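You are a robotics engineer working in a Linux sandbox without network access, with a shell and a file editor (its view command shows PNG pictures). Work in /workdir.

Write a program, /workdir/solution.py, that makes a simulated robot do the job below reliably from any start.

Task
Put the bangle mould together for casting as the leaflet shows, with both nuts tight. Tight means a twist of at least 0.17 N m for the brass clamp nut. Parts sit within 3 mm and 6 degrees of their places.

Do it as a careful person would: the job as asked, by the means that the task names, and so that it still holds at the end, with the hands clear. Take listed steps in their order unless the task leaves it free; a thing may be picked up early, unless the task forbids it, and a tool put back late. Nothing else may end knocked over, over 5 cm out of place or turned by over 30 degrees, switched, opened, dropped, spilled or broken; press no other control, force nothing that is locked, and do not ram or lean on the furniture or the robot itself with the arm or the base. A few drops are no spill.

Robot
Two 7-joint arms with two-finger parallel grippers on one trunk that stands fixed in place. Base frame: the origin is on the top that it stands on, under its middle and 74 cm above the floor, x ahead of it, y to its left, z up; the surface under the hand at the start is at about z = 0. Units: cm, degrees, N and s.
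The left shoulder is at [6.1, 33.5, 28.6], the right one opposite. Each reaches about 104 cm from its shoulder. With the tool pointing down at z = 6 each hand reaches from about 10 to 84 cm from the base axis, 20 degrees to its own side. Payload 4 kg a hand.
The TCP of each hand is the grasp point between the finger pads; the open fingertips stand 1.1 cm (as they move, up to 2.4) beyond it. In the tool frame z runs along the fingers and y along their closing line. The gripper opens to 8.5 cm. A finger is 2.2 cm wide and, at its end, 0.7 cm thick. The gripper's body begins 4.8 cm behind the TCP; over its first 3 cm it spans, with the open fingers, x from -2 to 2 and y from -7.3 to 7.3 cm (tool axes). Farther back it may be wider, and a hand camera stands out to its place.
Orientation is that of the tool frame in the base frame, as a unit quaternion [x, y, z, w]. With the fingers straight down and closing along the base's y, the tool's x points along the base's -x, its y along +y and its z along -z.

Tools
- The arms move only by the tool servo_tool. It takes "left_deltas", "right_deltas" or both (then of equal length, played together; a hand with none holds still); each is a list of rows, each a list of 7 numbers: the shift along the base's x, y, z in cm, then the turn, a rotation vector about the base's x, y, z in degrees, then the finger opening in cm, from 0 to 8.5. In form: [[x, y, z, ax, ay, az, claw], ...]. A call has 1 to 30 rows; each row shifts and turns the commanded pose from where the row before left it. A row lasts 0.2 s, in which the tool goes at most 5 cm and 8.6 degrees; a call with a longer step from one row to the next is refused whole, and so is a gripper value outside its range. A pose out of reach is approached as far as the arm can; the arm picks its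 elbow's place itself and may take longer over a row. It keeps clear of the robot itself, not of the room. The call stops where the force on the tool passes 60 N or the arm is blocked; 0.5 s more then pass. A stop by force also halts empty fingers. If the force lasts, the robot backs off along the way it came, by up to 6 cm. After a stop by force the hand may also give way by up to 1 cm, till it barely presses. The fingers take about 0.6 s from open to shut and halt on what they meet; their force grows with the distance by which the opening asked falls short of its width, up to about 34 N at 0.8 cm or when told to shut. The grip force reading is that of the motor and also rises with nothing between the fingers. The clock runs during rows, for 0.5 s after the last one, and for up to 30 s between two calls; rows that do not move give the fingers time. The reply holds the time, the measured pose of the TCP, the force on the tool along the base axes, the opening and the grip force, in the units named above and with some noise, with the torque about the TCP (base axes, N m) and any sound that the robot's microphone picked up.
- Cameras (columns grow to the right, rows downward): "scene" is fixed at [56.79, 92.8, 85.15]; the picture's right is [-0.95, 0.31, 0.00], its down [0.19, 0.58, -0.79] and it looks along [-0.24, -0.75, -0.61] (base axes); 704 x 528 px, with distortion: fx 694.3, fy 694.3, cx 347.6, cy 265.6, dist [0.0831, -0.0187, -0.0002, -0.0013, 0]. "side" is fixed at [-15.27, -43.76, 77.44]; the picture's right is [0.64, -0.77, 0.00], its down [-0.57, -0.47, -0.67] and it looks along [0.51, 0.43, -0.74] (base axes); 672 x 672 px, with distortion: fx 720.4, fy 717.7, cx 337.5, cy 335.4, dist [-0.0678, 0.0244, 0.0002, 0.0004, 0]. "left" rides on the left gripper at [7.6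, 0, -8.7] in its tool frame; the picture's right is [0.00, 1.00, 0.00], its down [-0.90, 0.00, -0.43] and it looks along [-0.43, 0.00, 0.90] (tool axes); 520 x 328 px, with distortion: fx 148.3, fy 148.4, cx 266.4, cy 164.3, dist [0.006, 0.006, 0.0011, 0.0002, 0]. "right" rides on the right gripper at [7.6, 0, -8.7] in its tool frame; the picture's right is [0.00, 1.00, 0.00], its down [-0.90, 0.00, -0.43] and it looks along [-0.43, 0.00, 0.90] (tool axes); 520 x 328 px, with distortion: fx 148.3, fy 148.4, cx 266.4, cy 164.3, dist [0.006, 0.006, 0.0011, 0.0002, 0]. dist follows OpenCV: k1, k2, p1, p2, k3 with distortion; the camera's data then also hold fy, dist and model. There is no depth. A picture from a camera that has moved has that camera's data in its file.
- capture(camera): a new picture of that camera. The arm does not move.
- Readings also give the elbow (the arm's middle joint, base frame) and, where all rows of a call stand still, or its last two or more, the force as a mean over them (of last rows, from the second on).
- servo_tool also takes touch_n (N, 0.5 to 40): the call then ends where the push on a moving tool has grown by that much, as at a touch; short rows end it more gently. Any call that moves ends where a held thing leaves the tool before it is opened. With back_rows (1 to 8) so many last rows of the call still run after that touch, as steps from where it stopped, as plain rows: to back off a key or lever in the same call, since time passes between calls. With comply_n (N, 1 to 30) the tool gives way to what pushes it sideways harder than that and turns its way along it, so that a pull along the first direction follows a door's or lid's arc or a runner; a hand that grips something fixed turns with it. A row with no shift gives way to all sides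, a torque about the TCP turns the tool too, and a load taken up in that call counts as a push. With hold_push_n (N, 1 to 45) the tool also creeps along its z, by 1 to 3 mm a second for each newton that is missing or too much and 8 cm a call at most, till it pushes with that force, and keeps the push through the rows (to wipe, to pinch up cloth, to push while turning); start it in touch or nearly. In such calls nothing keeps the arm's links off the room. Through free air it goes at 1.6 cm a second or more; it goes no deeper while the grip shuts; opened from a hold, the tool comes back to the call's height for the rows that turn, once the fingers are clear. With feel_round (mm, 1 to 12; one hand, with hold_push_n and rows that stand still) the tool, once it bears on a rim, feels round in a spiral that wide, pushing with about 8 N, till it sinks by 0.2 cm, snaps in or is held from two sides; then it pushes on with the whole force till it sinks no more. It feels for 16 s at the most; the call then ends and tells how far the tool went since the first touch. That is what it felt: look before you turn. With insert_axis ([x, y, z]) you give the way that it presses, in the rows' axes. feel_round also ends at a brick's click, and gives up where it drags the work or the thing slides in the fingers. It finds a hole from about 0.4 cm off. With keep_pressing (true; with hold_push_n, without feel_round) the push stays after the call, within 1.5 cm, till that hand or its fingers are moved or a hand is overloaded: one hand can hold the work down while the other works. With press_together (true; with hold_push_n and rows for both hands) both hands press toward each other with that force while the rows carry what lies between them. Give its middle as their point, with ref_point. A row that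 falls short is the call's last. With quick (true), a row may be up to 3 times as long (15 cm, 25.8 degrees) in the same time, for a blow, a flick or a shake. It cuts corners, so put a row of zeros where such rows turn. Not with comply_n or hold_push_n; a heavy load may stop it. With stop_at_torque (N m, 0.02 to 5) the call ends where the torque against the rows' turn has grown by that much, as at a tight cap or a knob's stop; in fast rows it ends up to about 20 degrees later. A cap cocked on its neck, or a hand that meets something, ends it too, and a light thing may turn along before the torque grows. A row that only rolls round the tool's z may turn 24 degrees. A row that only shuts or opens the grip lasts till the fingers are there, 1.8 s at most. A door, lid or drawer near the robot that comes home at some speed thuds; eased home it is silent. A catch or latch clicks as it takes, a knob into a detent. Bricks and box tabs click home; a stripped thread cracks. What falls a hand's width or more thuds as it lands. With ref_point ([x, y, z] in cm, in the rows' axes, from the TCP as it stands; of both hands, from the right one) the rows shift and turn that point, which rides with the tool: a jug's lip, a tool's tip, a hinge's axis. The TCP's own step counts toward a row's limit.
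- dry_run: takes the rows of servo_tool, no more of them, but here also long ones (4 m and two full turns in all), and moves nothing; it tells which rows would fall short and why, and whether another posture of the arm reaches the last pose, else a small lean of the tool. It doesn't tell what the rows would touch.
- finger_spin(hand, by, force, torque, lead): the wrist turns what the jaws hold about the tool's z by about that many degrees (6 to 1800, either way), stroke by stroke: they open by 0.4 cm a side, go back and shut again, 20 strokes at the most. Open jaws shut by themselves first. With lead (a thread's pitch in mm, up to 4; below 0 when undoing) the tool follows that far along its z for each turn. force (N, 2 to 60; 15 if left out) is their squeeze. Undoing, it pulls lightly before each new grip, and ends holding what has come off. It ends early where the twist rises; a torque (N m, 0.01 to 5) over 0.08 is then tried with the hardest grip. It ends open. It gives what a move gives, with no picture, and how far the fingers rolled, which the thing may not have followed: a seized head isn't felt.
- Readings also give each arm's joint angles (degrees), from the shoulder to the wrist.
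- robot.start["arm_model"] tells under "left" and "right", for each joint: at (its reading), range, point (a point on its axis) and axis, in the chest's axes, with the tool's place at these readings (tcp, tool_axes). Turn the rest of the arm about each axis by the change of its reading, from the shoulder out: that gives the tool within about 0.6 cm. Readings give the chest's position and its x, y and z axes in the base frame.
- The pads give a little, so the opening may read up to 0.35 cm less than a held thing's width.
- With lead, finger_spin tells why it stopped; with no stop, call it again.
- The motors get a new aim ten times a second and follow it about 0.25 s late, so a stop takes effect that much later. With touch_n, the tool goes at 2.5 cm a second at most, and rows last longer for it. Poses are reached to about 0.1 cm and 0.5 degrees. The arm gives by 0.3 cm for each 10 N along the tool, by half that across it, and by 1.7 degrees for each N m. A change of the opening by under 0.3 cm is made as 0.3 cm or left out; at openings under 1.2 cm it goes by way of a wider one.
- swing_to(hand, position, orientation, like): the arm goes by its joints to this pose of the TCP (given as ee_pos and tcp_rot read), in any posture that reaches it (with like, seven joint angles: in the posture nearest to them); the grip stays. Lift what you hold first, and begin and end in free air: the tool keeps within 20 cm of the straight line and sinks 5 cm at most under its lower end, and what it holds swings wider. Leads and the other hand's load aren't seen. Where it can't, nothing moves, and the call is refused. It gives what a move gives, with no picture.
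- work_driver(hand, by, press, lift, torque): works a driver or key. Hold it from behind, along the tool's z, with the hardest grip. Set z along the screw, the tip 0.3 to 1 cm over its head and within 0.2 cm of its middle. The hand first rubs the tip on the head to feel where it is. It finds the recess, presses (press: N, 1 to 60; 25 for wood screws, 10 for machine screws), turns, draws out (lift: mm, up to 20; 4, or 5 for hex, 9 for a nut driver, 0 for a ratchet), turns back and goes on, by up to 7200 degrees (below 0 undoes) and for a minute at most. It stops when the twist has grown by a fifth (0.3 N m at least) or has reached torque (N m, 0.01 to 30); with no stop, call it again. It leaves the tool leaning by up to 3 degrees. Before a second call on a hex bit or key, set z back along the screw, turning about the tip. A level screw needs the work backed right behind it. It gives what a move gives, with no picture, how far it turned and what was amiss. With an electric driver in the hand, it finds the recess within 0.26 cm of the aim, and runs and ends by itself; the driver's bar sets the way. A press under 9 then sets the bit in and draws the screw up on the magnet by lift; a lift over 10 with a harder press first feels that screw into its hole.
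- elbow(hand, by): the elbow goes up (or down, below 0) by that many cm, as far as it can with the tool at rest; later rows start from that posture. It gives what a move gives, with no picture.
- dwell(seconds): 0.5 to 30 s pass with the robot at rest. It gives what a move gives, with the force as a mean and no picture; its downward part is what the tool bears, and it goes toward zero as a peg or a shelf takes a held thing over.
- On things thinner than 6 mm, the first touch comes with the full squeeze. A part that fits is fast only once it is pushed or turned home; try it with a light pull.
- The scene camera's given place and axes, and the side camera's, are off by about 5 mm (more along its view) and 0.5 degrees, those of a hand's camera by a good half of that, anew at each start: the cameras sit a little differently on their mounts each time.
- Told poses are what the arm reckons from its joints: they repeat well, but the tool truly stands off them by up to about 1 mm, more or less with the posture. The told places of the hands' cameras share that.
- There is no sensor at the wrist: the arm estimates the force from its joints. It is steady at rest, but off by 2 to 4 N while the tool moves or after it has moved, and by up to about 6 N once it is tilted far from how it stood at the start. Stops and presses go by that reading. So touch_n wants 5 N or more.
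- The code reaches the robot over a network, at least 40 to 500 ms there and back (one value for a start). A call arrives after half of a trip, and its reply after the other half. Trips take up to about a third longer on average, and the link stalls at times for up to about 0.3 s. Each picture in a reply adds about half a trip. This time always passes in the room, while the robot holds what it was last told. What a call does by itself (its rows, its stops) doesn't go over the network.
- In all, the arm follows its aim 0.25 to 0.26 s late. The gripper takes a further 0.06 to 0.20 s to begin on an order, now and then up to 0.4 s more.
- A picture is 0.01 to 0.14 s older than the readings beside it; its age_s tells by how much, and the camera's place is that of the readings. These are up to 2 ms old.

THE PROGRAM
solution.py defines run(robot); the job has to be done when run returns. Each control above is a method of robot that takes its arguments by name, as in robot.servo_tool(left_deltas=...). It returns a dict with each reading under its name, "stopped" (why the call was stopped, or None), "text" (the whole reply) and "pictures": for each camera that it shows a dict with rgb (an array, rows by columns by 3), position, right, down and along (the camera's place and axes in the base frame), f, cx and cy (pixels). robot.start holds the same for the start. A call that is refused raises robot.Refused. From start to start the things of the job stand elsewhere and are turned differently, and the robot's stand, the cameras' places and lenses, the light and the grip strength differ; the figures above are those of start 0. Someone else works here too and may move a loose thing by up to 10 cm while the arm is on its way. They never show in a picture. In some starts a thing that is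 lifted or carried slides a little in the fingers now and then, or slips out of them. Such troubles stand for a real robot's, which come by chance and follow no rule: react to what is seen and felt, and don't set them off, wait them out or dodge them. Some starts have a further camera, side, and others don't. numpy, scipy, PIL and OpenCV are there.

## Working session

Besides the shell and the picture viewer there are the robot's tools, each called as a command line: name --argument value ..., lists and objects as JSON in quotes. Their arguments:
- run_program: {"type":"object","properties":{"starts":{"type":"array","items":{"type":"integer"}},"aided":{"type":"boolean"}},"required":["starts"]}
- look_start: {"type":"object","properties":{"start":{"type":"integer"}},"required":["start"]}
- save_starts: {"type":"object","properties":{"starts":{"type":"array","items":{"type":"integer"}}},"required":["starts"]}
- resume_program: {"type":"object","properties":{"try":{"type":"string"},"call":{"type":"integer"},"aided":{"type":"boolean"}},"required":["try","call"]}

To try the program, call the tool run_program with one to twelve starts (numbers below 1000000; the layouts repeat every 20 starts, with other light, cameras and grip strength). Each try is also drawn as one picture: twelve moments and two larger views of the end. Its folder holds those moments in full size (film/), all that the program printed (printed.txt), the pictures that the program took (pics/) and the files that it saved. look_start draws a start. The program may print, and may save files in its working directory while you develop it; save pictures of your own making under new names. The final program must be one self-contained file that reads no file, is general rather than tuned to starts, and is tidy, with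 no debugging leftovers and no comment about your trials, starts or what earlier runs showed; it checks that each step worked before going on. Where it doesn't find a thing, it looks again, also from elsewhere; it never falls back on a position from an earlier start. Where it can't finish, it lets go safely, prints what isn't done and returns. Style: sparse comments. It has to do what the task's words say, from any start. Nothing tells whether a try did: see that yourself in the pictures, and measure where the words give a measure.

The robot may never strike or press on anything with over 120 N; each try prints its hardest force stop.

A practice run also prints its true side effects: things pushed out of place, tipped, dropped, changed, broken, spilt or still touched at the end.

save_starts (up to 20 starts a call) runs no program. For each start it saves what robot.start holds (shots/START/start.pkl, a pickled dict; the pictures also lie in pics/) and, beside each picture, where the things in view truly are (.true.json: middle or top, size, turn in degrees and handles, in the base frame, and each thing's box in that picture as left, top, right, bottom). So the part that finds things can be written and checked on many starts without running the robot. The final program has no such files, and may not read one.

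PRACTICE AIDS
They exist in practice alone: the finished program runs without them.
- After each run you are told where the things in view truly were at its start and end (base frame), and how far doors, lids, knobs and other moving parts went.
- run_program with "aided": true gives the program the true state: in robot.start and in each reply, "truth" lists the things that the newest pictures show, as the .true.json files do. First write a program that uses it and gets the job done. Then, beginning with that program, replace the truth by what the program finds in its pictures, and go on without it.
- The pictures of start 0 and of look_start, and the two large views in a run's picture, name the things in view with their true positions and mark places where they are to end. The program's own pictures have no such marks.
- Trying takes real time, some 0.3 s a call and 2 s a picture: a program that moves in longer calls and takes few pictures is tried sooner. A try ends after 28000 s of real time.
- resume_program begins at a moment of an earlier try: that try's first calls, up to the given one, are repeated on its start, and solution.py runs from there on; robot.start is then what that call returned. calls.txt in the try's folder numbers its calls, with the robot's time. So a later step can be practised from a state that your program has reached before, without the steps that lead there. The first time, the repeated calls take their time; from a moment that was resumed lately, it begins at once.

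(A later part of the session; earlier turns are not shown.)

```bash
cd /workdir; cat src/d_plan.py src/e_find.py
```

```text
# ---------------------------------------------------------------- getting about

EVERY_WAY = np.arange(0, 360, 15.0)


class Bench:
    """The two arms and the parts between them."""

    def __init__(self, robot):
        self.robot = robot
        self.arms = [Arm(robot, 'left'), Arm(robot, 'right')]
        self.parts, self.blocked, self.vacated = [], [], []
        self.front, self.sides = 38.0, 46.0

    def other(self, arm):
        return self.arms[1 - self.arms.index(arm)]

    def rest(self, arm):
        pose = np.array([[28, 34 * arm.sign, 25, 180, 0]], float)
        return pose[0], arm.postures(pose)[0]

    def links(self, arm, joints):
        p, R, points, _ = arm.chain(joints)
        shoulder, elbow, wrist = points[:, 1:2], points[:, 3:4], points[:, 5:6]
        steps = np.linspace(0, 1, 5)[:, None]
        return np.concatenate([(shoulder + elbow) / 2, elbow + (wrist - elbow) * steps,
                               wrist + (p[:, None] - wrist) * steps[1:3] * 0.8], 1)

    def clearance(self, arm, joints, opening, skip=None, load=None):
        """The least gap that rows of joint angles leave to the parts and the room."""
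        p, R = arm.chain(joints)[:2]
        boxes = hand_boxes(opening)
        corners = np.concatenate([box(b[:, 0], (b[1, 1], -b[1, 1]), b[:, 2]) for b in boxes])
        if load is not None:
            boxes = np.r_[boxes, [[load.min(0), [load[:, 0].max(), abs(load[:, 1]).max(), load[:, 2].max()]]]]
        hand = p[:, None] + corners @ R.transpose(0, 2, 1)
        body = np.concatenate([hand, self.links(arm, joints)], 1)
        thick = np.r_[np.zeros(len(corners)), np.full(body.shape[1] - len(corners), 5.0)]
        x, y, z = body.transpose(2, 0, 1)
        idle = self.other(arm)
        pose, parked = self.rest(idle)
        beside = np.r_[self.links(idle, parked[None])[0], [pose[:3] + 4 * UP, pose[:3] + 10 * UP]]
        gaps = [0.9 * (self.front + np.minimum(z, 35) / 2 - x) - thick, self.sides - abs(y) - thick,
                np.hypot(x, y) - 10 - thick, (z - thick - 1.7)[:, 16:],
                np.hypot(hand[..., 0] - 6, abs(hand[..., 1]) - 33) - 6.5,
                np.linalg.norm(body[:, :, None] - beside, axis=3).min(2) - 10 - thick]
        near = [part.at(part.kind.points) for part in self.parts if part is not skip]
        if near:
            local = (np.concatenate(near) - p[:, None]) @ R
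            local[..., 1] = abs(local[..., 1])
            for low, high in boxes:
                apart = np.linalg.norm(local - np.clip(local, low, high), axis=2)
                gaps.append(np.where(apart > 0.1, apart, -5))
        return np.min([gap.min(1) for gap in gaps], 0)

    def choose(self, arm, poses, opening, skip, extra=0.0, load=None):
        """The cost, pose and joint angles of the best of the poses."""
        for pose, radius in self.blocked:
            alike = (abs((frame(*poses[:, 3:].T) * frame(*pose[3:])).sum(1))[:, 1:] > [0.9, 0.97]).all(1)
            extra = extra + 6.0 * alike * (np.linalg.norm(poses[:, :2] - pose[:2], axis=1) < radius)
        joints = arm.postures(poses)
        cost = strain(joints) + np.repeat(np.broadcast_to(extra, len(poses)), 6)
        able = np.flatnonzero(np.isfinite(cost))
        if len(able):
            gap = self.clearance(arm, joints[able], opening, skip, load)
            cost[able] += np.where(gap < 0.1, np.inf, 3 * np.maximum(0, 1.5 - gap))
        best = cost.argmin()
        return cost[best], poses[best // 6], joints[best]

    def lowest(self, arm, p, R):
        """The least height of the fingertips and the load at rows of tool poses."""
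        points = np.r_[box((-1.1, 1.1), (0,), (2.5,)), arm.load.points if arm.load else np.zeros((0, 3))]
        return (p[:, 2] + points @ R[:, 2].T).min()

    def leg(self, arm, start, end):
        """The clearance and the raised ends (poses, joint angles) of the best swing between two stances."""
        held, load = (arm.load.part, arm.load.points) if arm.load else (None, None)
        best = (-np.inf,)
        for height in (9, 10, 11, 12, 14, 16, 19, 22, 26, 30, 35):
            ends = np.array([raised(pose, max(0, height - pose[2])) for pose, _ in (start, end)])
            angles = arm.reach(ends, np.array([start[1], end[1]]))
            if abs(angles).max() < 175:
                path = np.linspace(*angles, 25)
                p, R = arm.chain(path)[:2]
                way = unit(p[-1] - p[0])
                stray = np.linalg.norm(p - p[0] - np.outer((p - p[0]) @ way, way), axis=1).max()
                gap = min(1.5, self.clearance(arm, path, arm.opening, held, load).min(), self.lowest(arm, p, R) - 5,
                          19 - stray, p[:, 2].min() - ends[:, 2].min() + 5)
                best = max(best, (gap - height / 50, ends, angles[1]), key=lambda option: option[0])
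                if gap == 1.5:
                    break
        return best

    def routes(self, arm, end):
        """Series of swings to a stance, the clearest first: direct, or by way of a stance in the open."""
        start = arm.aim, arm.joints
        routes = [[self.leg(arm, start, end)]]
        if routes[0][0][0] > 0:
            yield routes.pop()
        poses = np.array([[28, y * arm.sign, 22, yaw, 0] for y in (5, 22) for yaw in range(0, 360, 60)], float)
        for between in zip(poses, arm.postures(poses)[::6]):
            if np.isfinite(strain(between[1][None])):
                routes.append([self.leg(arm, start, between), self.leg(arm, between, end)])
        rated = [(min(leg[0] for leg in route) - 0.3 * len(route), route) for route in routes]
        yield from (route for gap, route in sorted(rated, key=lambda option: -option[0])[:4] if gap > -4)

    def travel(self, arm, pose, joints):
        """Go up, swing over as low as is safe, and come down at the pose."""
        if not np.array_equal(pose, self.rest(arm)[0]):
            self.park(self.other(arm))
        for route in self.routes(arm, (pose, joints)):
            note('   route', *[f'{leg[0]:.1f} z{leg[1][1, 2]:.0f}' for leg in route])
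            try:
                for _, ends, angles in route:
                    if abs(ends[0, 2] - arm.p[2]) > 0.2:
                        arm.go(ends[0])
                    arm.swing(ends[1], angles)
            except Refusal:
                if ends is route[0][1]:
                    continue
                break
            if ends[1, 2] > pose[2] + 0.2:
                arm.go(pose)
            return
        self.blocked.append((pose, 12))
        raise Refusal(f'the {arm.side} arm has no clear way')

    def park(self, arm):
        pose, joints = self.rest(arm)
        if np.linalg.norm(arm.p - pose[:3]) > 2 or abs(arm.joints - joints).max() > 30:
            self.travel(arm, pose, joints)

    def plan(self, part, seat):
        """The cost, hand, grip and joint angles that serve best for carrying the part to the seat."""
        kind, best = part.kind, (np.inf,)
        lying = kind.round and abs(part.R[2, 2]) < 0.9
        if kind.round and not lying:
            groups = [EVERY_WAY]
        else:
            groups = (bearing(part.R[:, 2]) if lying else part.yaw + 90) + np.array([[0.0], [180.0]])
        ideal = 0 if part.upright or not kind.round or (lying and not seat) else -40
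        for lean in sorted(np.arange(-55, 56, 5.0), key=lambda lean: abs(lean + 0.1 - ideal)):
            slant = abs(lean - ideal) / 15 if ideal else abs(lean) / 8 + 2 * bool(lean)
            if slant > best[0] or (abs(lean) > 40 and part.upright):
                break
            for arm, yaws in itertools.product(self.arms, groups):
                cost, grip, joints = self.choose(arm, part.grips(yaws, lean), kind.opening, part,
                                                 slant + max(0.0, -arm.sign * part.p[1]) / 4)
                if cost < best[0]:
                    cost += self.landing(arm, Load(part, grip[:3], frame(*grip[3:])), seat)[0]
                if cost < best[0]:
                    best = (cost, arm, grip, joints)
        return best

    def landing(self, arm, load, seat, yaws=EVERY_WAY):
        """The cost, pose and joint angles for bringing the load to a seat or, with none, to a free spot."""
        opening = load.kind.width + 0.6
        if seat:
            poses = load.over(seat.p + seat.short * UP, yaws if load.kind.round else load.yaw_for(seat.yaw))
            return self.choose(arm, poses, opening, load.part, np.inf if abs(load.lean) > 65 else 0.0)
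        poses = np.concatenate([load.laid(spot, yaws) for spot in self.vacated[-2:] or [load.origin]])
        return self.choose(arm, poses, opening, load.part, np.maximum(0, -arm.sign * poses[:, 1]) / 4, load.points)


# ---------------------------------------------------------------- finding parts

SURE, LIKELY, POSSIBLE = 0.65, 0.4, 0.27


def distinct(guesses, count, apart):
    """The best of the (score, place, ...) guesses that are not near a better one."""
    kept = []
    for guess in sorted(guesses, key=lambda guess: -guess[0]):
        if len(kept) < count and all(np.linalg.norm((guess[1] - other[1])[:2]) > apart for other in kept):
            kept.append(guess)
    return kept


def around(point, radius):
    return point[:2] + np.array([[-radius], [radius]])


def edge_field(views, grid, channels):
    """The directions of the edges that the pictures show at the grid's points, as doubled angles."""
    field, count = 0, 0
    for view in views:
        pixels = view.project(grid)
        seen = cv2.erode(view.sample(view.clear, pixels), np.ones((7, 7))) > 0.99
        dy, dx = np.gradient(cv2.GaussianBlur(view.sample(view.rgb, pixels), (0, 0), 1.1) @ channels.T, axis=(0, 1))
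        edge = ((dx + 1j * dy) ** 2).sum(-1)
        field, count = field + seen * edge / (abs(edge) + 12), count + seen
    field = field / np.maximum(count, 1)
    return np.stack([field.real, field.imag], -1).astype(np.float32)


def level_guesses(kind, views, area, heights, count):
    """Level poses at which the part's top face has edges all round."""
    points, tangents = kind.shape.outline(1000 * UP + 0.1)
    guesses, cell = [], 0.25 if kind.big else 0.12
    rim = int(np.hypot(*(points - kind.middle)[:, :2].T).max() / cell) + 4
    xs, ys = (np.arange(low - rim * cell, high + rim * cell, cell) for low, high in area.T)
    for z in heights:
        grid = np.stack(np.meshgrid(xs, ys, z + np.percentile(points[:, 2], 75)), -1)[:, :, 0]
        field = edge_field(views, grid, kind.shape.channels)
        for yaw in [0] if kind.round else range(0, 360 if kind is SHELL else 180, 4):
            R = turn([0, 0, yaw])
            column, row, _ = np.round((points - kind.middle) @ R.T / cell).astype(int).T + rim
            doubled = 2 * np.radians(bearing((tangents @ R.T).T))
            kernel = np.zeros((2 * rim + 1, 2 * rim + 1, 2), np.float32)
            np.add.at(kernel, (row, column), -np.c_[np.cos(doubled), np.sin(doubled)] / len(points))
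            score = cv2.matchTemplate(field, kernel, cv2.TM_CCORR)
            for i, j in np.argwhere((score > 0.15) & (score == cv2.dilate(score, np.ones((15, 15))))):
                guesses.append((score[i, j], np.array([xs[j + rim], ys[i + rim], z + kind.middle[2]]), R))
    return [Part(kind, middle - R @ kind.middle, R) for _, middle, R in distinct(guesses, count, 6 * cell)]


def overlap(part, stencils):
    """How well the part's outline covers its colour, in the pictures that glare has spoilt least."""
    shares = []
    for view in stencils:
        shape = view.paint(part.hulls())
        if (shape & view.clear).sum() > 0.5 * shape.sum() > 0:
            near = (cv2.dilate(shape.astype(np.uint8), np.ones((13, 13))) > 0) & view.clear
            shares.append((shape & view.mask & near).sum() / ((shape | view.mask) & near).sum())
    return np.mean(np.sort(shares)[len(shares) // 3:]) if shares else 0.0


def colour_spots(kind, stencils, area, count):
    """Places at which the pictures agree on the part's colour."""
    masks, spots = [(view.mask & view.clear).astype(np.uint8) for view in stencils], []
    for view, mask in zip(stencils, masks):
        _, _, stats, centres = cv2.connectedComponentsWithStats(mask)
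        for centre in centres[1:][np.argsort(-stats[1:, 4])[:10]]:
            spots.append(view.at_height(np.tile(centre, (28, 1)), np.linspace(0.6, 7.4, 28)))
    spots = np.reshape(spots, (-1, 3))
    spots = spots[((spots[:, :2] > area[0]) & (spots[:, :2] < area[1])).all(1)]
    for _ in range(count if len(spots) else 0):
        votes, seen = 0, 1.0
        for view, mask in zip(stencils, masks):
            pixels = view.project(spots)
            votes += np.sqrt(view.sample(cv2.GaussianBlur(np.float32(mask), (0, 0), 3 * kind.width ** 0.5), pixels))
            seen += view.sample(view.clear, pixels)
        spot = spots[(votes / seen).argmax()]
        if (votes / seen).max() < 0.15:
            return
        yield spot
        for view, mask in zip(stencils, masks):
            mask[view.paint([spot + kind.points - kind.middle], 4)] = 0


def turned_guesses(kind, stencils, spot):
    """The attitudes in which the part covers its colour best at the spot; a round one either end first."""
    tilts = [(0, 0), (180, 0)] + [(tilt, way) for tilt in ((35, 85) if kind.round else (20, 45))
                                  for way in range(0, 360, 24 if kind.round else 60)]
    turns = [turn(tilt * heading(way)) @ turn([0, 0, yaw]) for tilt, way in tilts
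             for yaw in ([0] if kind.round else range(0, 360, 24))]
    parts = sorted((Part(kind, spot - R @ kind.middle, R) for R in turns), key=lambda part: -overlap(part, stencils))
    guesses, rests, half = [], np.array([0, 76 if kind is CONE else 90, 180]), kind.hold / 2
    for part in parts[:5]:
        part.pivot, part.freedom = kind.middle, np.array([1, 1, 1, 20, 20, 20])
        fit([part], stencils, (10, 8, 6, 4, 3))
        if not kind.round:
            guesses.append(part)
        for axis in (part.R[:, 2], -part.R[:, 2]) if kind.round else ():
            tilt = rests[abs(rests - np.degrees(np.arccos(axis[2]))).argmin()]
            R = turn(tilt * heading(bearing(axis) + 90))
            if all(other.R[:, 2] @ R[:, 2] < 0.98 for other in guesses):
                guesses.append(Part(kind, part.at(half) - R @ half, R))
    return guesses


def polish(guess, views, stencils):
    """The guess fitted to the pictures, and rated. It stays level unless a tilt fits clearly better."""
    kind, fits = guess.kind, [guess]
    for tilt in [0] if kind is BASE else [0, 15]:
        part = Part(kind, fits[-1].p, fits[-1].R)
        part.pivot, part.freedom = kind.middle, np.array([1, 1, 0.7 * (kind is not BASE), tilt, tilt, 10])
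        fit([part], views, (6, 4, 3, 2, 2) if kind.big else (4, 3, 2, 2))
        sunk = max(0.0, -0.3 - part.heights.min())
        part.cover = overlap(part, stencils)
        part.rating = part.match + (0.2 if kind.big else 0.5) * (part.cover - 0.8) - 0.06 * bool(tilt) - sunk / 2
        part.rating *= part.seen > 0.15
        fits.append(part)
    return max(fits[1:], key=lambda part: part.rating)


def face_ports(plate, views):
    """Turn the plate's frame round if the larger, darker port lies on the wrong side."""
    def shade(port):
        hole = np.concatenate([arc(port, radius, 12)[0] for radius in (0.15, 0.27, 0.36)])
        pixels = [view.project(plate.at(np.r_[hole, arc(port, 0.75, 12)[0]])) for view in views]
        blues = np.array([view.sample(view.rgb[..., 2], at) for view, at in zip(views, pixels)])
        seen = np.array([view.sample(view.clear, at).min() > 0.99 for view, at in zip(views, pixels)])
        return blues[:, :len(hole)].mean(1) / np.maximum(np.median(blues[:, len(hole):], 1), 1), seen

    (large, seen), (small, also_seen) = shade(CONE_PORT), shade(VENT_PORT)
    note('   ports', large, small, seen & also_seen)
    if (large - small)[seen & also_seen].sum() > 0:
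        plate.R = plate.R @ turn([0, 0, 180])


def locate(kind, views, area, heights, count=1, hints=(), least=LIKELY):
    """Up to so many parts of a kind within the area (two corners), the surest first."""
    stencils = [view.stencil(kind) for view in views]
    found = [polish(hint, views, stencils) for hint in hints]

    def best(above):
        rated = [(part.rating, part.middle, part) for part in found if part.rating > above]
        return [part for _, _, part in distinct(rated, count, 2.0)]

    if kind.big:
        found += [polish(guess, views, stencils) for guess in level_guesses(kind, views, area, heights, count + 2)]
    for spot in colour_spots(kind, stencils, area, count + 1) if kind is not BASE else ():
        if sum(part.upright for part in best(SURE)) == count:
            break
        levels = np.arange(0, max(1.0, spot[2] - kind.middle[2] + 1), 0.5)
        guesses = level_guesses(kind, views, around(spot, 2), levels, 2)
        guesses += [Part(kind, np.r_[spot[:2], 0.3], np.eye(3))] * kind.round
        here = [polish(guess, views, stencils) for guess in guesses]
        if not any(part.rating > SURE for part in here):
            here += [polish(guess, views, stencils) for guess in turned_guesses(kind, stencils, spot)]
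        found += here
    for part in found[:len(hints)]:
        part.rating = max(part.rating + 0.08, part.match - 0.12)
    note('   locate', kind.name, *[f'{g.at(kind.middle)} t{np.degrees(np.arccos(min(1, g.R[2, 2]))):.0f} y{g.yaw if g.upright else bearing(g.R[:, 2]):.1f} r{g.rating:.2f} m{g.match:.2f} c{g.cover:.2f};' for g in sorted(found, key=lambda g: -g.rating)[:count + 1]])
    for part in best(least) if kind is PLATE else ():
        face_ports(part, views)
    return best(least)
```

```bash
cd /workdir; cat src/f_job.py
```

```text
# ---------------------------------------------------------------- the job

STEPS = [CORE, SHELL, SHELL, PLATE, NUT, NUT, VENT, CONE]
WORK_AREA = np.array([[9.0, -55.0], [54.0, 55.0]])
SURFACES = (0.3, 1.3, 3.2)
PITCH, NUT_START, ROCKING = 0.1, 0.63, 0.65


class Seat:
    """Where a part belongs on another. Its foot engages at the height entry, and is let go short of its place."""

    def __init__(self, on, at, turned, entry, short=0.0):
        self.on, self.at, self.turned, self.entry, self.short = on, np.array(at, float), turned, entry, short

    @property
    def p(self):
        return self.on.at(self.at)

    @property
    def yaw(self):
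        return self.on.yaw + self.turned

    def holds(self, part):
        """Whether the part sits here; a nut may still stand high on its stud, a shell be askew on it."""
        anchor = np.array([STUD * (part.kind is SHELL), 0, 0])
        off = part.at(anchor) - self.p - turn([0, 0, self.yaw]) @ anchor
        return (np.hypot(*off[:2]) < 0.35 and -0.4 < off[2] < (0.85 if part.kind is NUT else 0.3)
                and part.R[2, 2] > (0.997 if part.kind.big else 0.98)
                and (part.kind.round or abs(wrap(part.yaw - self.yaw)) < 15))


class Job(Bench):

    def __init__(self, robot):
        super().__init__(robot)
        self.asides = itertools.cycle((0, 30, -75, 90))

    def fitted(self, kind):
        return [part for part in self.parts if part.kind is kind and part.fitted]

    def loose(self, kind):
        return [part for part in self.parts if part.kind is kind and not part.fitted]

    def seats(self, kind):
        """The free places for a part of this kind."""
        on = (self.fitted(PLATE) or self.fitted(BASE))[0]
        if kind is CORE:
            return [Seat(on, BASE_TOP * UP, 0, 2.25)]
        if kind is SHELL:
            turns = [first.yaw - on.yaw + 180 for first in self.fitted(SHELL)] or [0, 180]
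            return [Seat(on, STUD * (np.round(heading(by)) - heading(by)) + BASE_TOP * UP, by, STUD_TOP, SHELL.depth + 0.15)
                    for by in turns]
        if kind is PLATE:
            return [Seat(on, (BASE_TOP + 2) * UP, by, 6.5) for by in (0, 180)]
        if kind is NUT:
            seats = [Seat(on, (x, 0, 0.8), 0, STUD_TOP, NUT_START) for x in (STUD, -STUD)]
            return [seat for seat in seats if all(np.linalg.norm(seat.p - nut.p) > 3 for nut in self.fitted(NUT))]
        return [Seat(on, (VENT_PORT if kind is VENT else CONE_PORT) - 0.73 * UP, 0, PLATE_TOP)]

    # looking

    def look(self, arm):
        view = View(arm, self.robot.capture(camera=arm.side)['pictures'][arm.side])
        if arm.load:
            self.check_load(arm, view)
            view = view.without([arm.load.part])
        return view

    def check_load(self, arm, view):
        """Follow a held part that has slid or swung in the fingers."""
        load, kind = arm.load, arm.load.kind
        if not arm.holds(kind.width):
            raise Trouble(f'the {kind.name} slipped out')
        p, R = load.seen or (load.p, load.R)
        fits, sideways = [], 0.03 if load.seen and load.sure else 0.3
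        for slid, swung, hinge in ((0, 0, 0), (0, 0, 5), (0.6, 0, 0), (0.6, 0, 5), (0, 10, 5), (0, -10, 5)):
            body = Body(kind.shape, arm.p + arm.R @ p, arm.R @ R, (sideways, 0.1, 0.5, 0.5, hinge, 0.5), frame(arm.pose[3], 0))
            body.pivot = load.pinch
            body.p, body.R = body.moved(np.array([0, 0, slid, 0, swung, 0]))
            fit([body], [view], (5, 4, 3, 2, 2))
            fits.append((body.match - (0.04 if kind.big else 0.1) * bool(hinge) - 0.05 * bool(slid or swung), body))
            if hinge and body.match > 0.7:
                break
        body = max(fits, key=lambda option: option[0])[1]
        shift = ((body.at(load.pinch) - arm.p) @ arm.R - p - R @ load.pinch) * [1, 0, 1]
        swing = Rot.from_matrix(arm.R.T @ body.R @ R.T).as_rotvec(degrees=True) * [0, 1, 0]
        changed = np.linalg.norm(shift) > 0.15 or abs(swing[1]) > (1.2 if kind.big else 2.5)
        note('   in hand', shift, swing[1].round(1), f'{body.match:.2f}', 'CHANGED' * bool(changed and load.seen), np.round([f[1].match for f in fits], 2))
        if body.match > 0.5 and (changed or not load.seen):
            def moved(p, R):
                return p + R @ load.pinch + shift - turn(swing) @ R @ load.pinch, turn(swing) @ R
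            if load.seen or not load.sure:
                load.p, load.R = moved(load.p, load.R)
            p, R = moved(p, R)
        load.seen = p, R
        load.follow(arm.p, arm.R)

    def inspect(self, arm, pose, joints):
        """Look at what lies under the pose from both sides, and then from just above it."""
        near = [part.heights.max() for part in self.parts
                if np.linalg.norm(part.middle - pose[:3]) < 25 and not (arm.load and part is arm.load.part)]
        hover = raised(pose, max(5, max(near, default=0) + 1.5 - self.lowest(arm, pose[None, :3], frame(*pose[3:])[None])))
        poses = np.array([hover + np.r_[9 * heading(pose[3] + way), 0, 0] for way in (40, -40, 90, -90, 0, 135, -135)])
        angles = arm.reach(poses, joints)
        cost = strain(angles) + np.arange(7) + 50 * (self.clearance(arm, angles, 8.5, arm.load and arm.load.part) < 1)
        ways = [way for way in cost.argsort()[:2] if cost[way] < 50]
        self.travel(arm, *((poses[ways[0]], angles[ways[0]]) if ways else (hover, arm.reach(hover, joints)[0])))
        views = [self.look(arm)]
        for stop in [*poses[ways[1:]], hover]:
            arm.go(stop, 2.5)
            views.append(self.look(arm))
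        return views

    def survey(self):
        """Pictures of the whole work area, with the cameras turned another way than the last time."""
        views, aside = [], next(self.asides)
        for arm in self.arms:
            arm.claw = 8.5
            for x, y, z in ((26, 4, 22), (26, 19, 22), (28, 34, 25)):
                pose = np.array([x, y * arm.sign, z, 180 + aside * arm.sign, 0], float)
                self.travel(arm, pose, arm.postures(pose[None])[0])
                views.append(self.look(arm))
        return views

    def calibrate(self, arm, views):
        """Measure how the camera sits on the hand, from four sides of a flat part."""
        views = [view for view in views if view.arm is arm]
        parts = locate(SHELL, views, WORK_AREA, SURFACES[:1], 2) + locate(PLATE, views, WORK_AREA, SURFACES[:1])
        parts, bases = [part for part in parts if part.level], locate(BASE, views, WORK_AREA, [0])
        if not parts or not bases:
            return
        self.front = max(part.middle[0] for part in parts + bases) + 7
        part = min(parts, key=lambda part: np.linalg.norm(part.middle - [30, 18 * arm.sign, 0]))
        out, close = part.middle - arm.shoulder, []
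        spot = arm.shoulder + heading(bearing(out)) * max(25.5, np.hypot(*out[:2])) + 9 * UP
        for way in (45, 135, 225, 315):
            pose = np.r_[spot, bearing(out) + way, 0]
            self.travel(arm, pose, arm.postures(pose[None])[0])
            close.append(self.look(arm))
        part.freedom = np.array([1, 1, 0, 0, 0, 5.0])
        fit([part], close, (12, 10, 8, 6, 4, 3), calibrate=True)
        part.freedom[2] = 0.5
        fit([part, bases[0]], views + close, (4, 3, 2, 2), calibrate=True)
        note('   height', part.p, part.match, bases[0].match, arm.mount)
        part.p[2], part.freedom[2] = 0.5 * (part.p[2] > 0.25), 0
        fit([part], close, (4, 3, 2, 2), calibrate=True)
        note('calib', arm.side, arm.mount, part.p, part.yaw, part.match)
        arm.calibrated = part.match > 0.7
        arm.mount = arm.mount * arm.calibrated

    def track(self, views):
        """Bring the pose of the mould, and of the shells while they show, up to date."""
        mould = [part for part in self.parts if part.fitted]
        guide = (self.fitted(PLATE) or self.fitted(BASE))[0]
        poses = [(part.p, part.R) for part in mould]
        p, R = guide.p, guide.R

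        def carry(to):
            change = to.R @ R.T
            for part, (old_p, old_R) in zip(mould, poses):
                part.p, part.R = to.p + change @ (old_p - p), change @ old_R

        def guesses():
            yield Part(guide.kind, p, R)
            for guess in level_guesses(guide.kind, views, around(p, 16), [p[2]], 4):
                yield Part(guide.kind, guess.p, guess.R @ turn([0, 0, 180 * (guess.R[:, 0] @ R[:, 0] < 0)]))

        matches = []
        for guess in guesses():
            carry(guess)
            bare = [view.without([part for part in mould if part.p[2] > p[2]]) for view in views]
            fit([guess], bare, (5, 4, 3, 2, 2))
            note('   track', guide.kind.name, guess.p - p, f'{guess.yaw - bearing(R[:, 0]):.2f} m{guess.match:.2f} s{guess.seen:.2f}')
            matches.append(guess.match)
            if guess.match > 0.55:
                carry(guess)
                break
        else:
            carry(Part(guide.kind, p, R))
            if matches[0] < max(0.35, max(matches) - 0.05):
                raise Trouble('the mould is not to be seen')
        for shell in self.fitted(SHELL) if guide.kind is BASE else ():
            trial = Body(SHELL.shape, shell.p, shell.R, (0.1, 0.1, 0, 0, 0, 5))
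            trial.pivot = np.array([STUD, 0, 0])
            fit([trial], views, (8, 6, 4, 3, 2, 2))
            note('   shell', (trial.p - guide.p) @ guide.R, f'{wrap(2 * (trial.yaw - guide.yaw)) / 2:.2f} m{trial.match:.2f}')
            if trial.match > 0.55:
                shell.p, shell.R = trial.p, trial.R

    def take_stock(self, views):
        """Find the mould and all parts that are still loose."""
        if self.fitted(BASE):
            self.track(views)
        parts = [part for part in self.parts if part.fitted] or locate(BASE, views, WORK_AREA, [0])
        for kind in dict.fromkeys(STEPS) if parts else ():
            missing = STEPS.count(kind) - len(self.fitted(kind))
            if missing:
                bare = [view.without(self.fitted(kind)) for view in views]
                parts += locate(kind, bare, WORK_AREA, SURFACES, missing, least=LIKELY if kind.big else POSSIBLE)
        self.parts = parts
        self.front = max([self.front] + [part.middle[0] + 6 for part in parts])
        self.sides = max([self.sides] + [abs(part.middle[1]) + 6 for part in parts])

    def spot(self, part, views):
        """Find the part again, close up; the record of it is replaced or struck out."""
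        kind = part.kind
        others = [other for other in self.parts if other.kind is kind and other is not part]
        hints = [Part(kind, part.p + high * UP, part.R) for high in (0, 1.2)]
        found = locate(kind, [view.without(others) for view in views], around(part.middle, 13),
                       {0.3, round(part.heights.min(), 1)}, hints=hints)
        self.parts.remove(part)
        if not found:
            raise Trouble(f'the {kind.name} is not where it was')
        for surface in (0.0, 0.5):
            if found[0].level and abs(found[0].p[2] - surface) < 0.2:
                found[0].p[2] = surface
        found[0].shifted = part.shifted
        self.parts.insert(0, found[0])
        return found[0]

    def begin(self):
        """Clear the view, calibrate both cameras and find the base."""
        for arm in self.arms:
            arm.go(raised(arm.aim, max(1, 31 - arm.p[2])))
        for arm in self.arms + self.arms:
            if abs(arm.joints - self.rest(arm)[1]).max() > 30:
                with contextlib.suppress(Trouble):
                    arm.swing(*self.rest(arm))
        for _ in range(4):
            with contextlib.suppress(Trouble):
                note('SURVEY')
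                views = self.survey()
                for arm in self.arms:
                    if not arm.calibrated:
                        self.calibrate(arm, views)
                if all(arm.calibrated for arm in self.arms):
                    self.take_stock(views)
            if self.parts:
                return
        raise Trouble('the mould and its parts were not found')

    # handling

    def pick(self, arm, part, grip):
        """Take the part and lift it; tells whether the fingers got well down round it."""
        kind = part.kind
        arm.claw = kind.opening
        arm.go(np.r_[grip[:2], arm.aim[2], grip[3:]], 2.0)
        arm.play(arm.still(2))
        left = arm.lower(raised(grip, 1.0), 0.5)
        left = left + 1.0 if left else arm.lower(grip if part.upright else raised(grip, -0.15), 0.25)
        if left > part.handle()[1] + (-0.5 if part.upright else 0.05):
            self.blocked.append((grip, 4))
            raise Trouble(f'something is in the way of the {kind.name}')
        if left:
            arm.go(raised(arm.aim, 0.1))
        arm.grip(kind.width - 1.0)
        if not arm.holds(kind.width):
            arm.grip(kind.opening)
            raise Trouble(f'the fingers missed the {kind.name}')
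        arm.load = Load(part, arm.p, arm.R)
        arm.load.home = arm.aim, arm.joints
        if part.level and kind.big and part.p[2] < 0.7:
            self.vacated.append(arm.load.origin)
        if part.level:
            self.look(arm)
        arm.go(raised(arm.aim, 2.5), 1.0)
        self.look(arm)
        return part.upright or part.shifted or left < 0.5

    def let_go(self, arm, press_to=None):
        """Open and rise clear; if a pose is given, first press the part down with the fingertips as far as that."""
        kind, arm.load = arm.load.kind, None
        arm.grip(kind.width + 0.8)
        if press_to is not None:
            arm.go(raised(arm.aim, kind.depth + 0.7), 1.0)
            arm.grip(kind.width - 0.9)
            note('   pressed', arm.lower(press_to, 0.2), arm.p[2] - press_to[2])
        arm.go(raised(arm.aim, 4.5), 1.0)
        arm.claw = 8.5

    def set_down(self, arm, pose):
        arm.lower(raised(pose, -0.3), 0.3)
        arm.load.follow(arm.p, arm.R)
        self.let_go(arm)

    def shift(self, arm):
        """Put the load down so that it is better to take; failing that where it came from, or straight down."""
        load, options = arm.load, [(100.0, *arm.load.home)]
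        for yaws in EVERY_WAY.reshape(8, -1):
            cost, pose, joints = self.landing(arm, load, None, yaws)
            if np.isfinite(cost):
                load.follow(pose[:3], frame(*pose[3:]))
                options.append((cost + min(50, self.plan(load.part, self.seats(load.kind)[-1])[0]), pose, joints))
        load.part.shifted = True
        for _, pose, joints in sorted(options, key=lambda option: option[0]):
            with contextlib.suppress(Refusal):
                self.travel(arm, raised(pose, 2.5), arm.reach(raised(pose, 2.5), joints)[0])
                return self.set_down(arm, pose)
        self.set_down(arm, raised(arm.aim, -self.lowest(arm, arm.p[None], arm.R[None])))

    def free_hands(self):
        """Put down whatever is still held, and strike out what has been lost."""
        for arm in self.arms:
            if arm.load and arm.holds(arm.load.kind.width):
                self.shift(arm)
            elif arm.load:
                self.parts.remove(arm.load.part)
                arm.load = None

    def insert(self, arm, seat, yaw):
        """Lower the load into its seat, trying round about wherever it lands short; tells whether it went in."""
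        load, kind = arm.load, arm.load.kind
        arm.go(load.over(seat.p * [1, 1, 0] + (seat.entry + 0.8) * UP, yaw)[0], 1.0)
        short, beyond = (seat.short + ROCKING, 0.0) if kind is SHELL else (seat.short, 0.7)
        centre, shift, twist, tries, ledge = np.zeros(3), np.zeros(3), 0.0, 0, seat.entry
        for count in range(24):
            if count % 6 < 2:
                self.look(arm)
            goal = load.over(seat.p + shift + (short - beyond) * UP, yaw + twist)[0]
            arm.go(np.r_[goal[:2], arm.aim[2], goal[3:]], 1.0)
            high = arm.lower(goal, 0.2) - beyond
            note('   lowered', count, round(high, 2), shift, twist)
            if high < 0.2:
                if kind is SHELL:
                    self.rock(arm, seat, seat.p + shift, yaw)
                return high > -0.5
            foot, tries = seat.p[2] + short + high, tries + 1
            if foot < ledge - 0.22:
                centre, ledge, tries = shift, foot, 1
            threaded = ledge < seat.entry - 0.5
            shift = centre + (0.08 if threaded else 0.075 * np.sqrt(tries)) * heading(137.5 * tries)
            twist = 0.5 * (tries // 2 % 4) * (-1) ** tries * (threaded and kind is PLATE)
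            arm.go(np.r_[arm.aim[:2], arm.p[2] + 0.3, arm.aim[3:]], 1.0)
        return False

    def rock(self, arm, seat, place, yaw):
        """Take a shell on down its stud; turn the second to and fro, so that neither horn stays on the first."""
        stud, square = place + (STUD + 0.03) * heading(seat.yaw), -wrap(2 * seat.turned) / 2
        ways = [(0.55, 0), (0.55, 2.5), (0.5, -2.5), (0.25, 2), (0, -1.5)] if self.fitted(SHELL) else []
        for share, twist in ways + [(0, square)]:
            foot = stud - STUD * heading(seat.yaw + twist) + (seat.short + share * ROCKING) * UP
            arm.go(arm.load.over(foot, yaw + twist)[0], 0.2)

    def place(self, arm, seat):
        """Carry the load to the seat and leave it there; gives the tool's pose and joint angles at the seat."""
        load = arm.load
        for _ in range(4):
            cost, pose, joints = self.landing(arm, load, seat)
            if not np.isfinite(cost):
                break
            expected = seat.p
            try:
                self.track(self.inspect(arm, pose, joints))
            except Refusal:
                continue
            seat = min(self.seats(load.kind), key=lambda new: np.linalg.norm(new.p - seat.p) + abs(wrap(new.yaw - seat.yaw)))
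            yaw = pose[3] if load.kind.round else load.yaw_for(seat.yaw)
            note('PLACE', load.kind.name, pose, joints)
            if np.linalg.norm(seat.p - expected) < 1 and abs(load.lean - pose[4]) < 5 and self.insert(arm, seat, yaw):
                self.let_go(arm, raised(arm.aim, -0.6) if load.kind is SHELL else None)
                load.part.p, load.part.R = seat.p + NUT_START * (load.kind is NUT) * UP, turn([0, 0, seat.yaw])
                return pose, joints
        raise Trouble(f'the {load.kind.name} does not go into its place')

    def settled(self, part):
        """Count the part as fitted if it sits in one of its places."""
        for seat in self.seats(part.kind):
            if seat.holds(part):
                part.fitted, part.R = True, turn([0, 0, part.yaw])
                part.p[2] = part.p[2] if part.kind is NUT else seat.p[2]
        return part.fitted

    def outlook(self, seat):
        """How awkward it will be to stand up what lies on its side, with the plate in this seat."""
        future, cost = copy.copy(self), 0.0
        plate = Part(PLATE, seat.p, turn([0, 0, seat.yaw]))
        plate.fitted = True
        future.parts = [plate, *self.fitted(CORE), *(Part(NUT, plate.at((x, 0, 0.8)), plate.R) for x in (STUD, -STUD))]
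        for part in self.loose(VENT) + self.loose(CONE):
            if not part.upright:
                grip = part.grips(np.array([bearing(part.R[:, 2])]), -45)[0]
                load = Load(part, grip[:3], frame(*grip[3:]))
                cost += min(30, *(future.landing(arm, load, future.seats(part.kind)[0])[0] for arm in self.arms))
        return cost

    def next_move(self, kind):
        """The next part, its seat (none if it has to be shifted first), the hand, the grip and the joint angles."""
        parts, seats, centre = self.loose(kind), self.seats(kind), self.fitted(BASE)[0].p
        parts = [part for part in parts if np.linalg.norm(part.middle - centre) < 9] or parts
        plans = {(part, seat): self.plan(part, seat) for part in parts for seat in seats}

        def total(move):
            later = [plan[0] for other, plan in plans.items() if not set(other) & set(move)]
            return plans[move][0] + 0.9 * min(later + [50]) + (self.outlook(move[1]) if kind is PLATE else 0)

        move = min(plans, key=total)
        direct, part = np.isfinite(plans[move][0]), move[0]
        if direct and (kind.round or part.shifted or part.R[2, 2] > 0.998):
            return *move, *plans[move][1:]
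        beside = [other for other in self.parts if not other.fitted and other not in parts
                  and np.linalg.norm(other.middle - part.middle) < 7]
        for other in [part] if direct else parts + beside:
            cost, *plan = self.plan(other, None)
            if np.isfinite(cost):
                return other, None, *plan
        if direct:
            return *move, *plans[move][1:]
        raise Trouble(f'no hand can take the {kind.name} where it is')

    def attempt(self, kind):
        """One go at bringing a part of this kind into its place."""
        if len(self.loose(kind) + self.fitted(kind)) < STEPS.count(kind):
            self.take_stock(self.survey())
        if any(self.settled(part) for part in self.loose(kind)):
            return
        if not self.loose(kind):
            raise Trouble(f'the {kind.name} is not to be found')
        expected, seat, arm, grip, joints = self.next_move(kind)
        note('PICK', expected.kind.name, arm.side, grip, joints, 'RELAY' * (not seat))
        part = self.spot(expected, self.inspect(arm, grip, joints))
        if part.kind is kind and self.settled(part):
            return
        axis = 2 if part.kind.round else 0
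        if np.linalg.norm(part.middle - expected.middle) > 1 or part.R[:, axis] @ expected.R[:, axis] < 0.97:
            raise Trouble(f'the {kind.name} keeps moving')
        askew = bearing(part.R[:, axis]) - bearing(expected.R[:, axis]) if abs(part.R[2, axis]) < 0.9 else 0
        if not self.pick(arm, part, part.grips(np.array([grip[3] + askew]), grip[4])[0]) or not seat:
            self.shift(arm)
            raise Trouble(f'the {kind.name} lies awkwardly')
        last = self.place(arm, seat)
        try:
            part.fitted = True
            views = self.inspect(arm, *last)
            self.track(views)
        except Trouble:
            self.parts.remove(part)
            raise
        part.fitted = False
        if not self.settled(self.spot(part, views)):
            raise Trouble(f'the {kind.name} did not stay in its place')

    def persist(self, step, *arguments):
        for _ in range(12):
            try:
                self.free_hands()
                return step(*arguments)
            except Trouble as trouble:
                note('TROUBLE', trouble)
                last = trouble
        raise last

    def tighten(self, nut):
        """Spin a nut down its stud till the twist rises, and see that it sits on the plate."""
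        best = (np.inf,)
        for arm, ahead in itertools.product(self.arms, (-80, -95, -65)):
            stroke = nut.grips(bearing(nut.p - arm.shoulder) + ahead - np.array([0, 80, 160]), 0)
            joints = arm.postures(stroke)[::6]
            cost = strain(joints).sum() + 20 * max(0, 0.5 - self.clearance(arm, joints, 3.8, nut).min())
            best = min(best, (cost, arm, stroke[0], joints[0]), key=lambda option: option[0])
        if len(best) == 1:
            raise Trouble('no hand can turn the nut')
        _, arm, pose, joints = best
        note('SPIN', arm.side, pose, joints)
        high = self.nut_height(nut, self.inspect(arm, pose, joints))
        arm.claw = 3.8
        arm.go(np.r_[nut.p[:2], arm.aim[2:]], 2.0)
        arm.play(arm.still(2))
        for call, torque in enumerate((0.27, 0.27, 0.27, 0.27, 0.21)):
            level = PLATE_TOP + max(0.0, high) + NUT.hold[2] - 0.9 + tip_reach(NUT.width)
            if call:
                arm.go(np.r_[arm.aim[:2], level, arm.aim[3:]])
            elif arm.lower(np.r_[arm.aim[:2], level, arm.aim[3:]], 0.4):
                raise Trouble('the fingers do not get round the nut')
            before = arm.p[2]
            stopped = arm.call('finger_spin', hand=arm.side, by=1800, force=15, torque=torque, lead=10 * PITCH)
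            high, arm.aim, arm.claw = high - (before - arm.p[2]), arm.pose, 3.8
            if stopped:
                break
        arm.go(raised(arm.aim, 4.5), 1.0)
        arm.claw = 8.5
        if self.nut_height(nut, self.inspect(arm, pose, joints)) > 0.25 or 'twist' not in (stopped or ''):
            raise Trouble('a nut is not tight')

    def nut_height(self, nut, views):
        """How far the nut stands above the plate."""
        self.track(views)
        fits = [polish(Part(NUT, np.r_[nut.p[:2], PLATE_TOP + high], np.eye(3)), views, [view.stencil(NUT) for view in views])
                for high in (0, NUT_START)]
        seen = max(fits, key=lambda part: part.rating)
        note('   nut', seen.p - nut.p, seen.p[2], f'{seen.rating:.2f}')
        if seen.rating < LIKELY or np.linalg.norm((seen.p - nut.p)[:2]) > 0.5:
            raise Trouble('a nut is not to be seen on its stud')
        nut.p = seen.p
        return nut.p[2] - PLATE_TOP

    def assemble(self):
        self.begin()
        for kind in STEPS:
            self.persist(self.attempt, kind)
            if kind is NUT:
                for nut in self.fitted(NUT):
                    self.persist(self.tighten, nut)


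def run(robot):
    job = Job(robot)
    try:
        job.assemble()
        print('The mould is put together and both nuts are tight.')
    except Trouble as trouble:
        print(f'Not finished: {trouble}.')
    with contextlib.suppress(Trouble):
        job.persist(lambda: [job.park(arm) for arm in job.arms])
```

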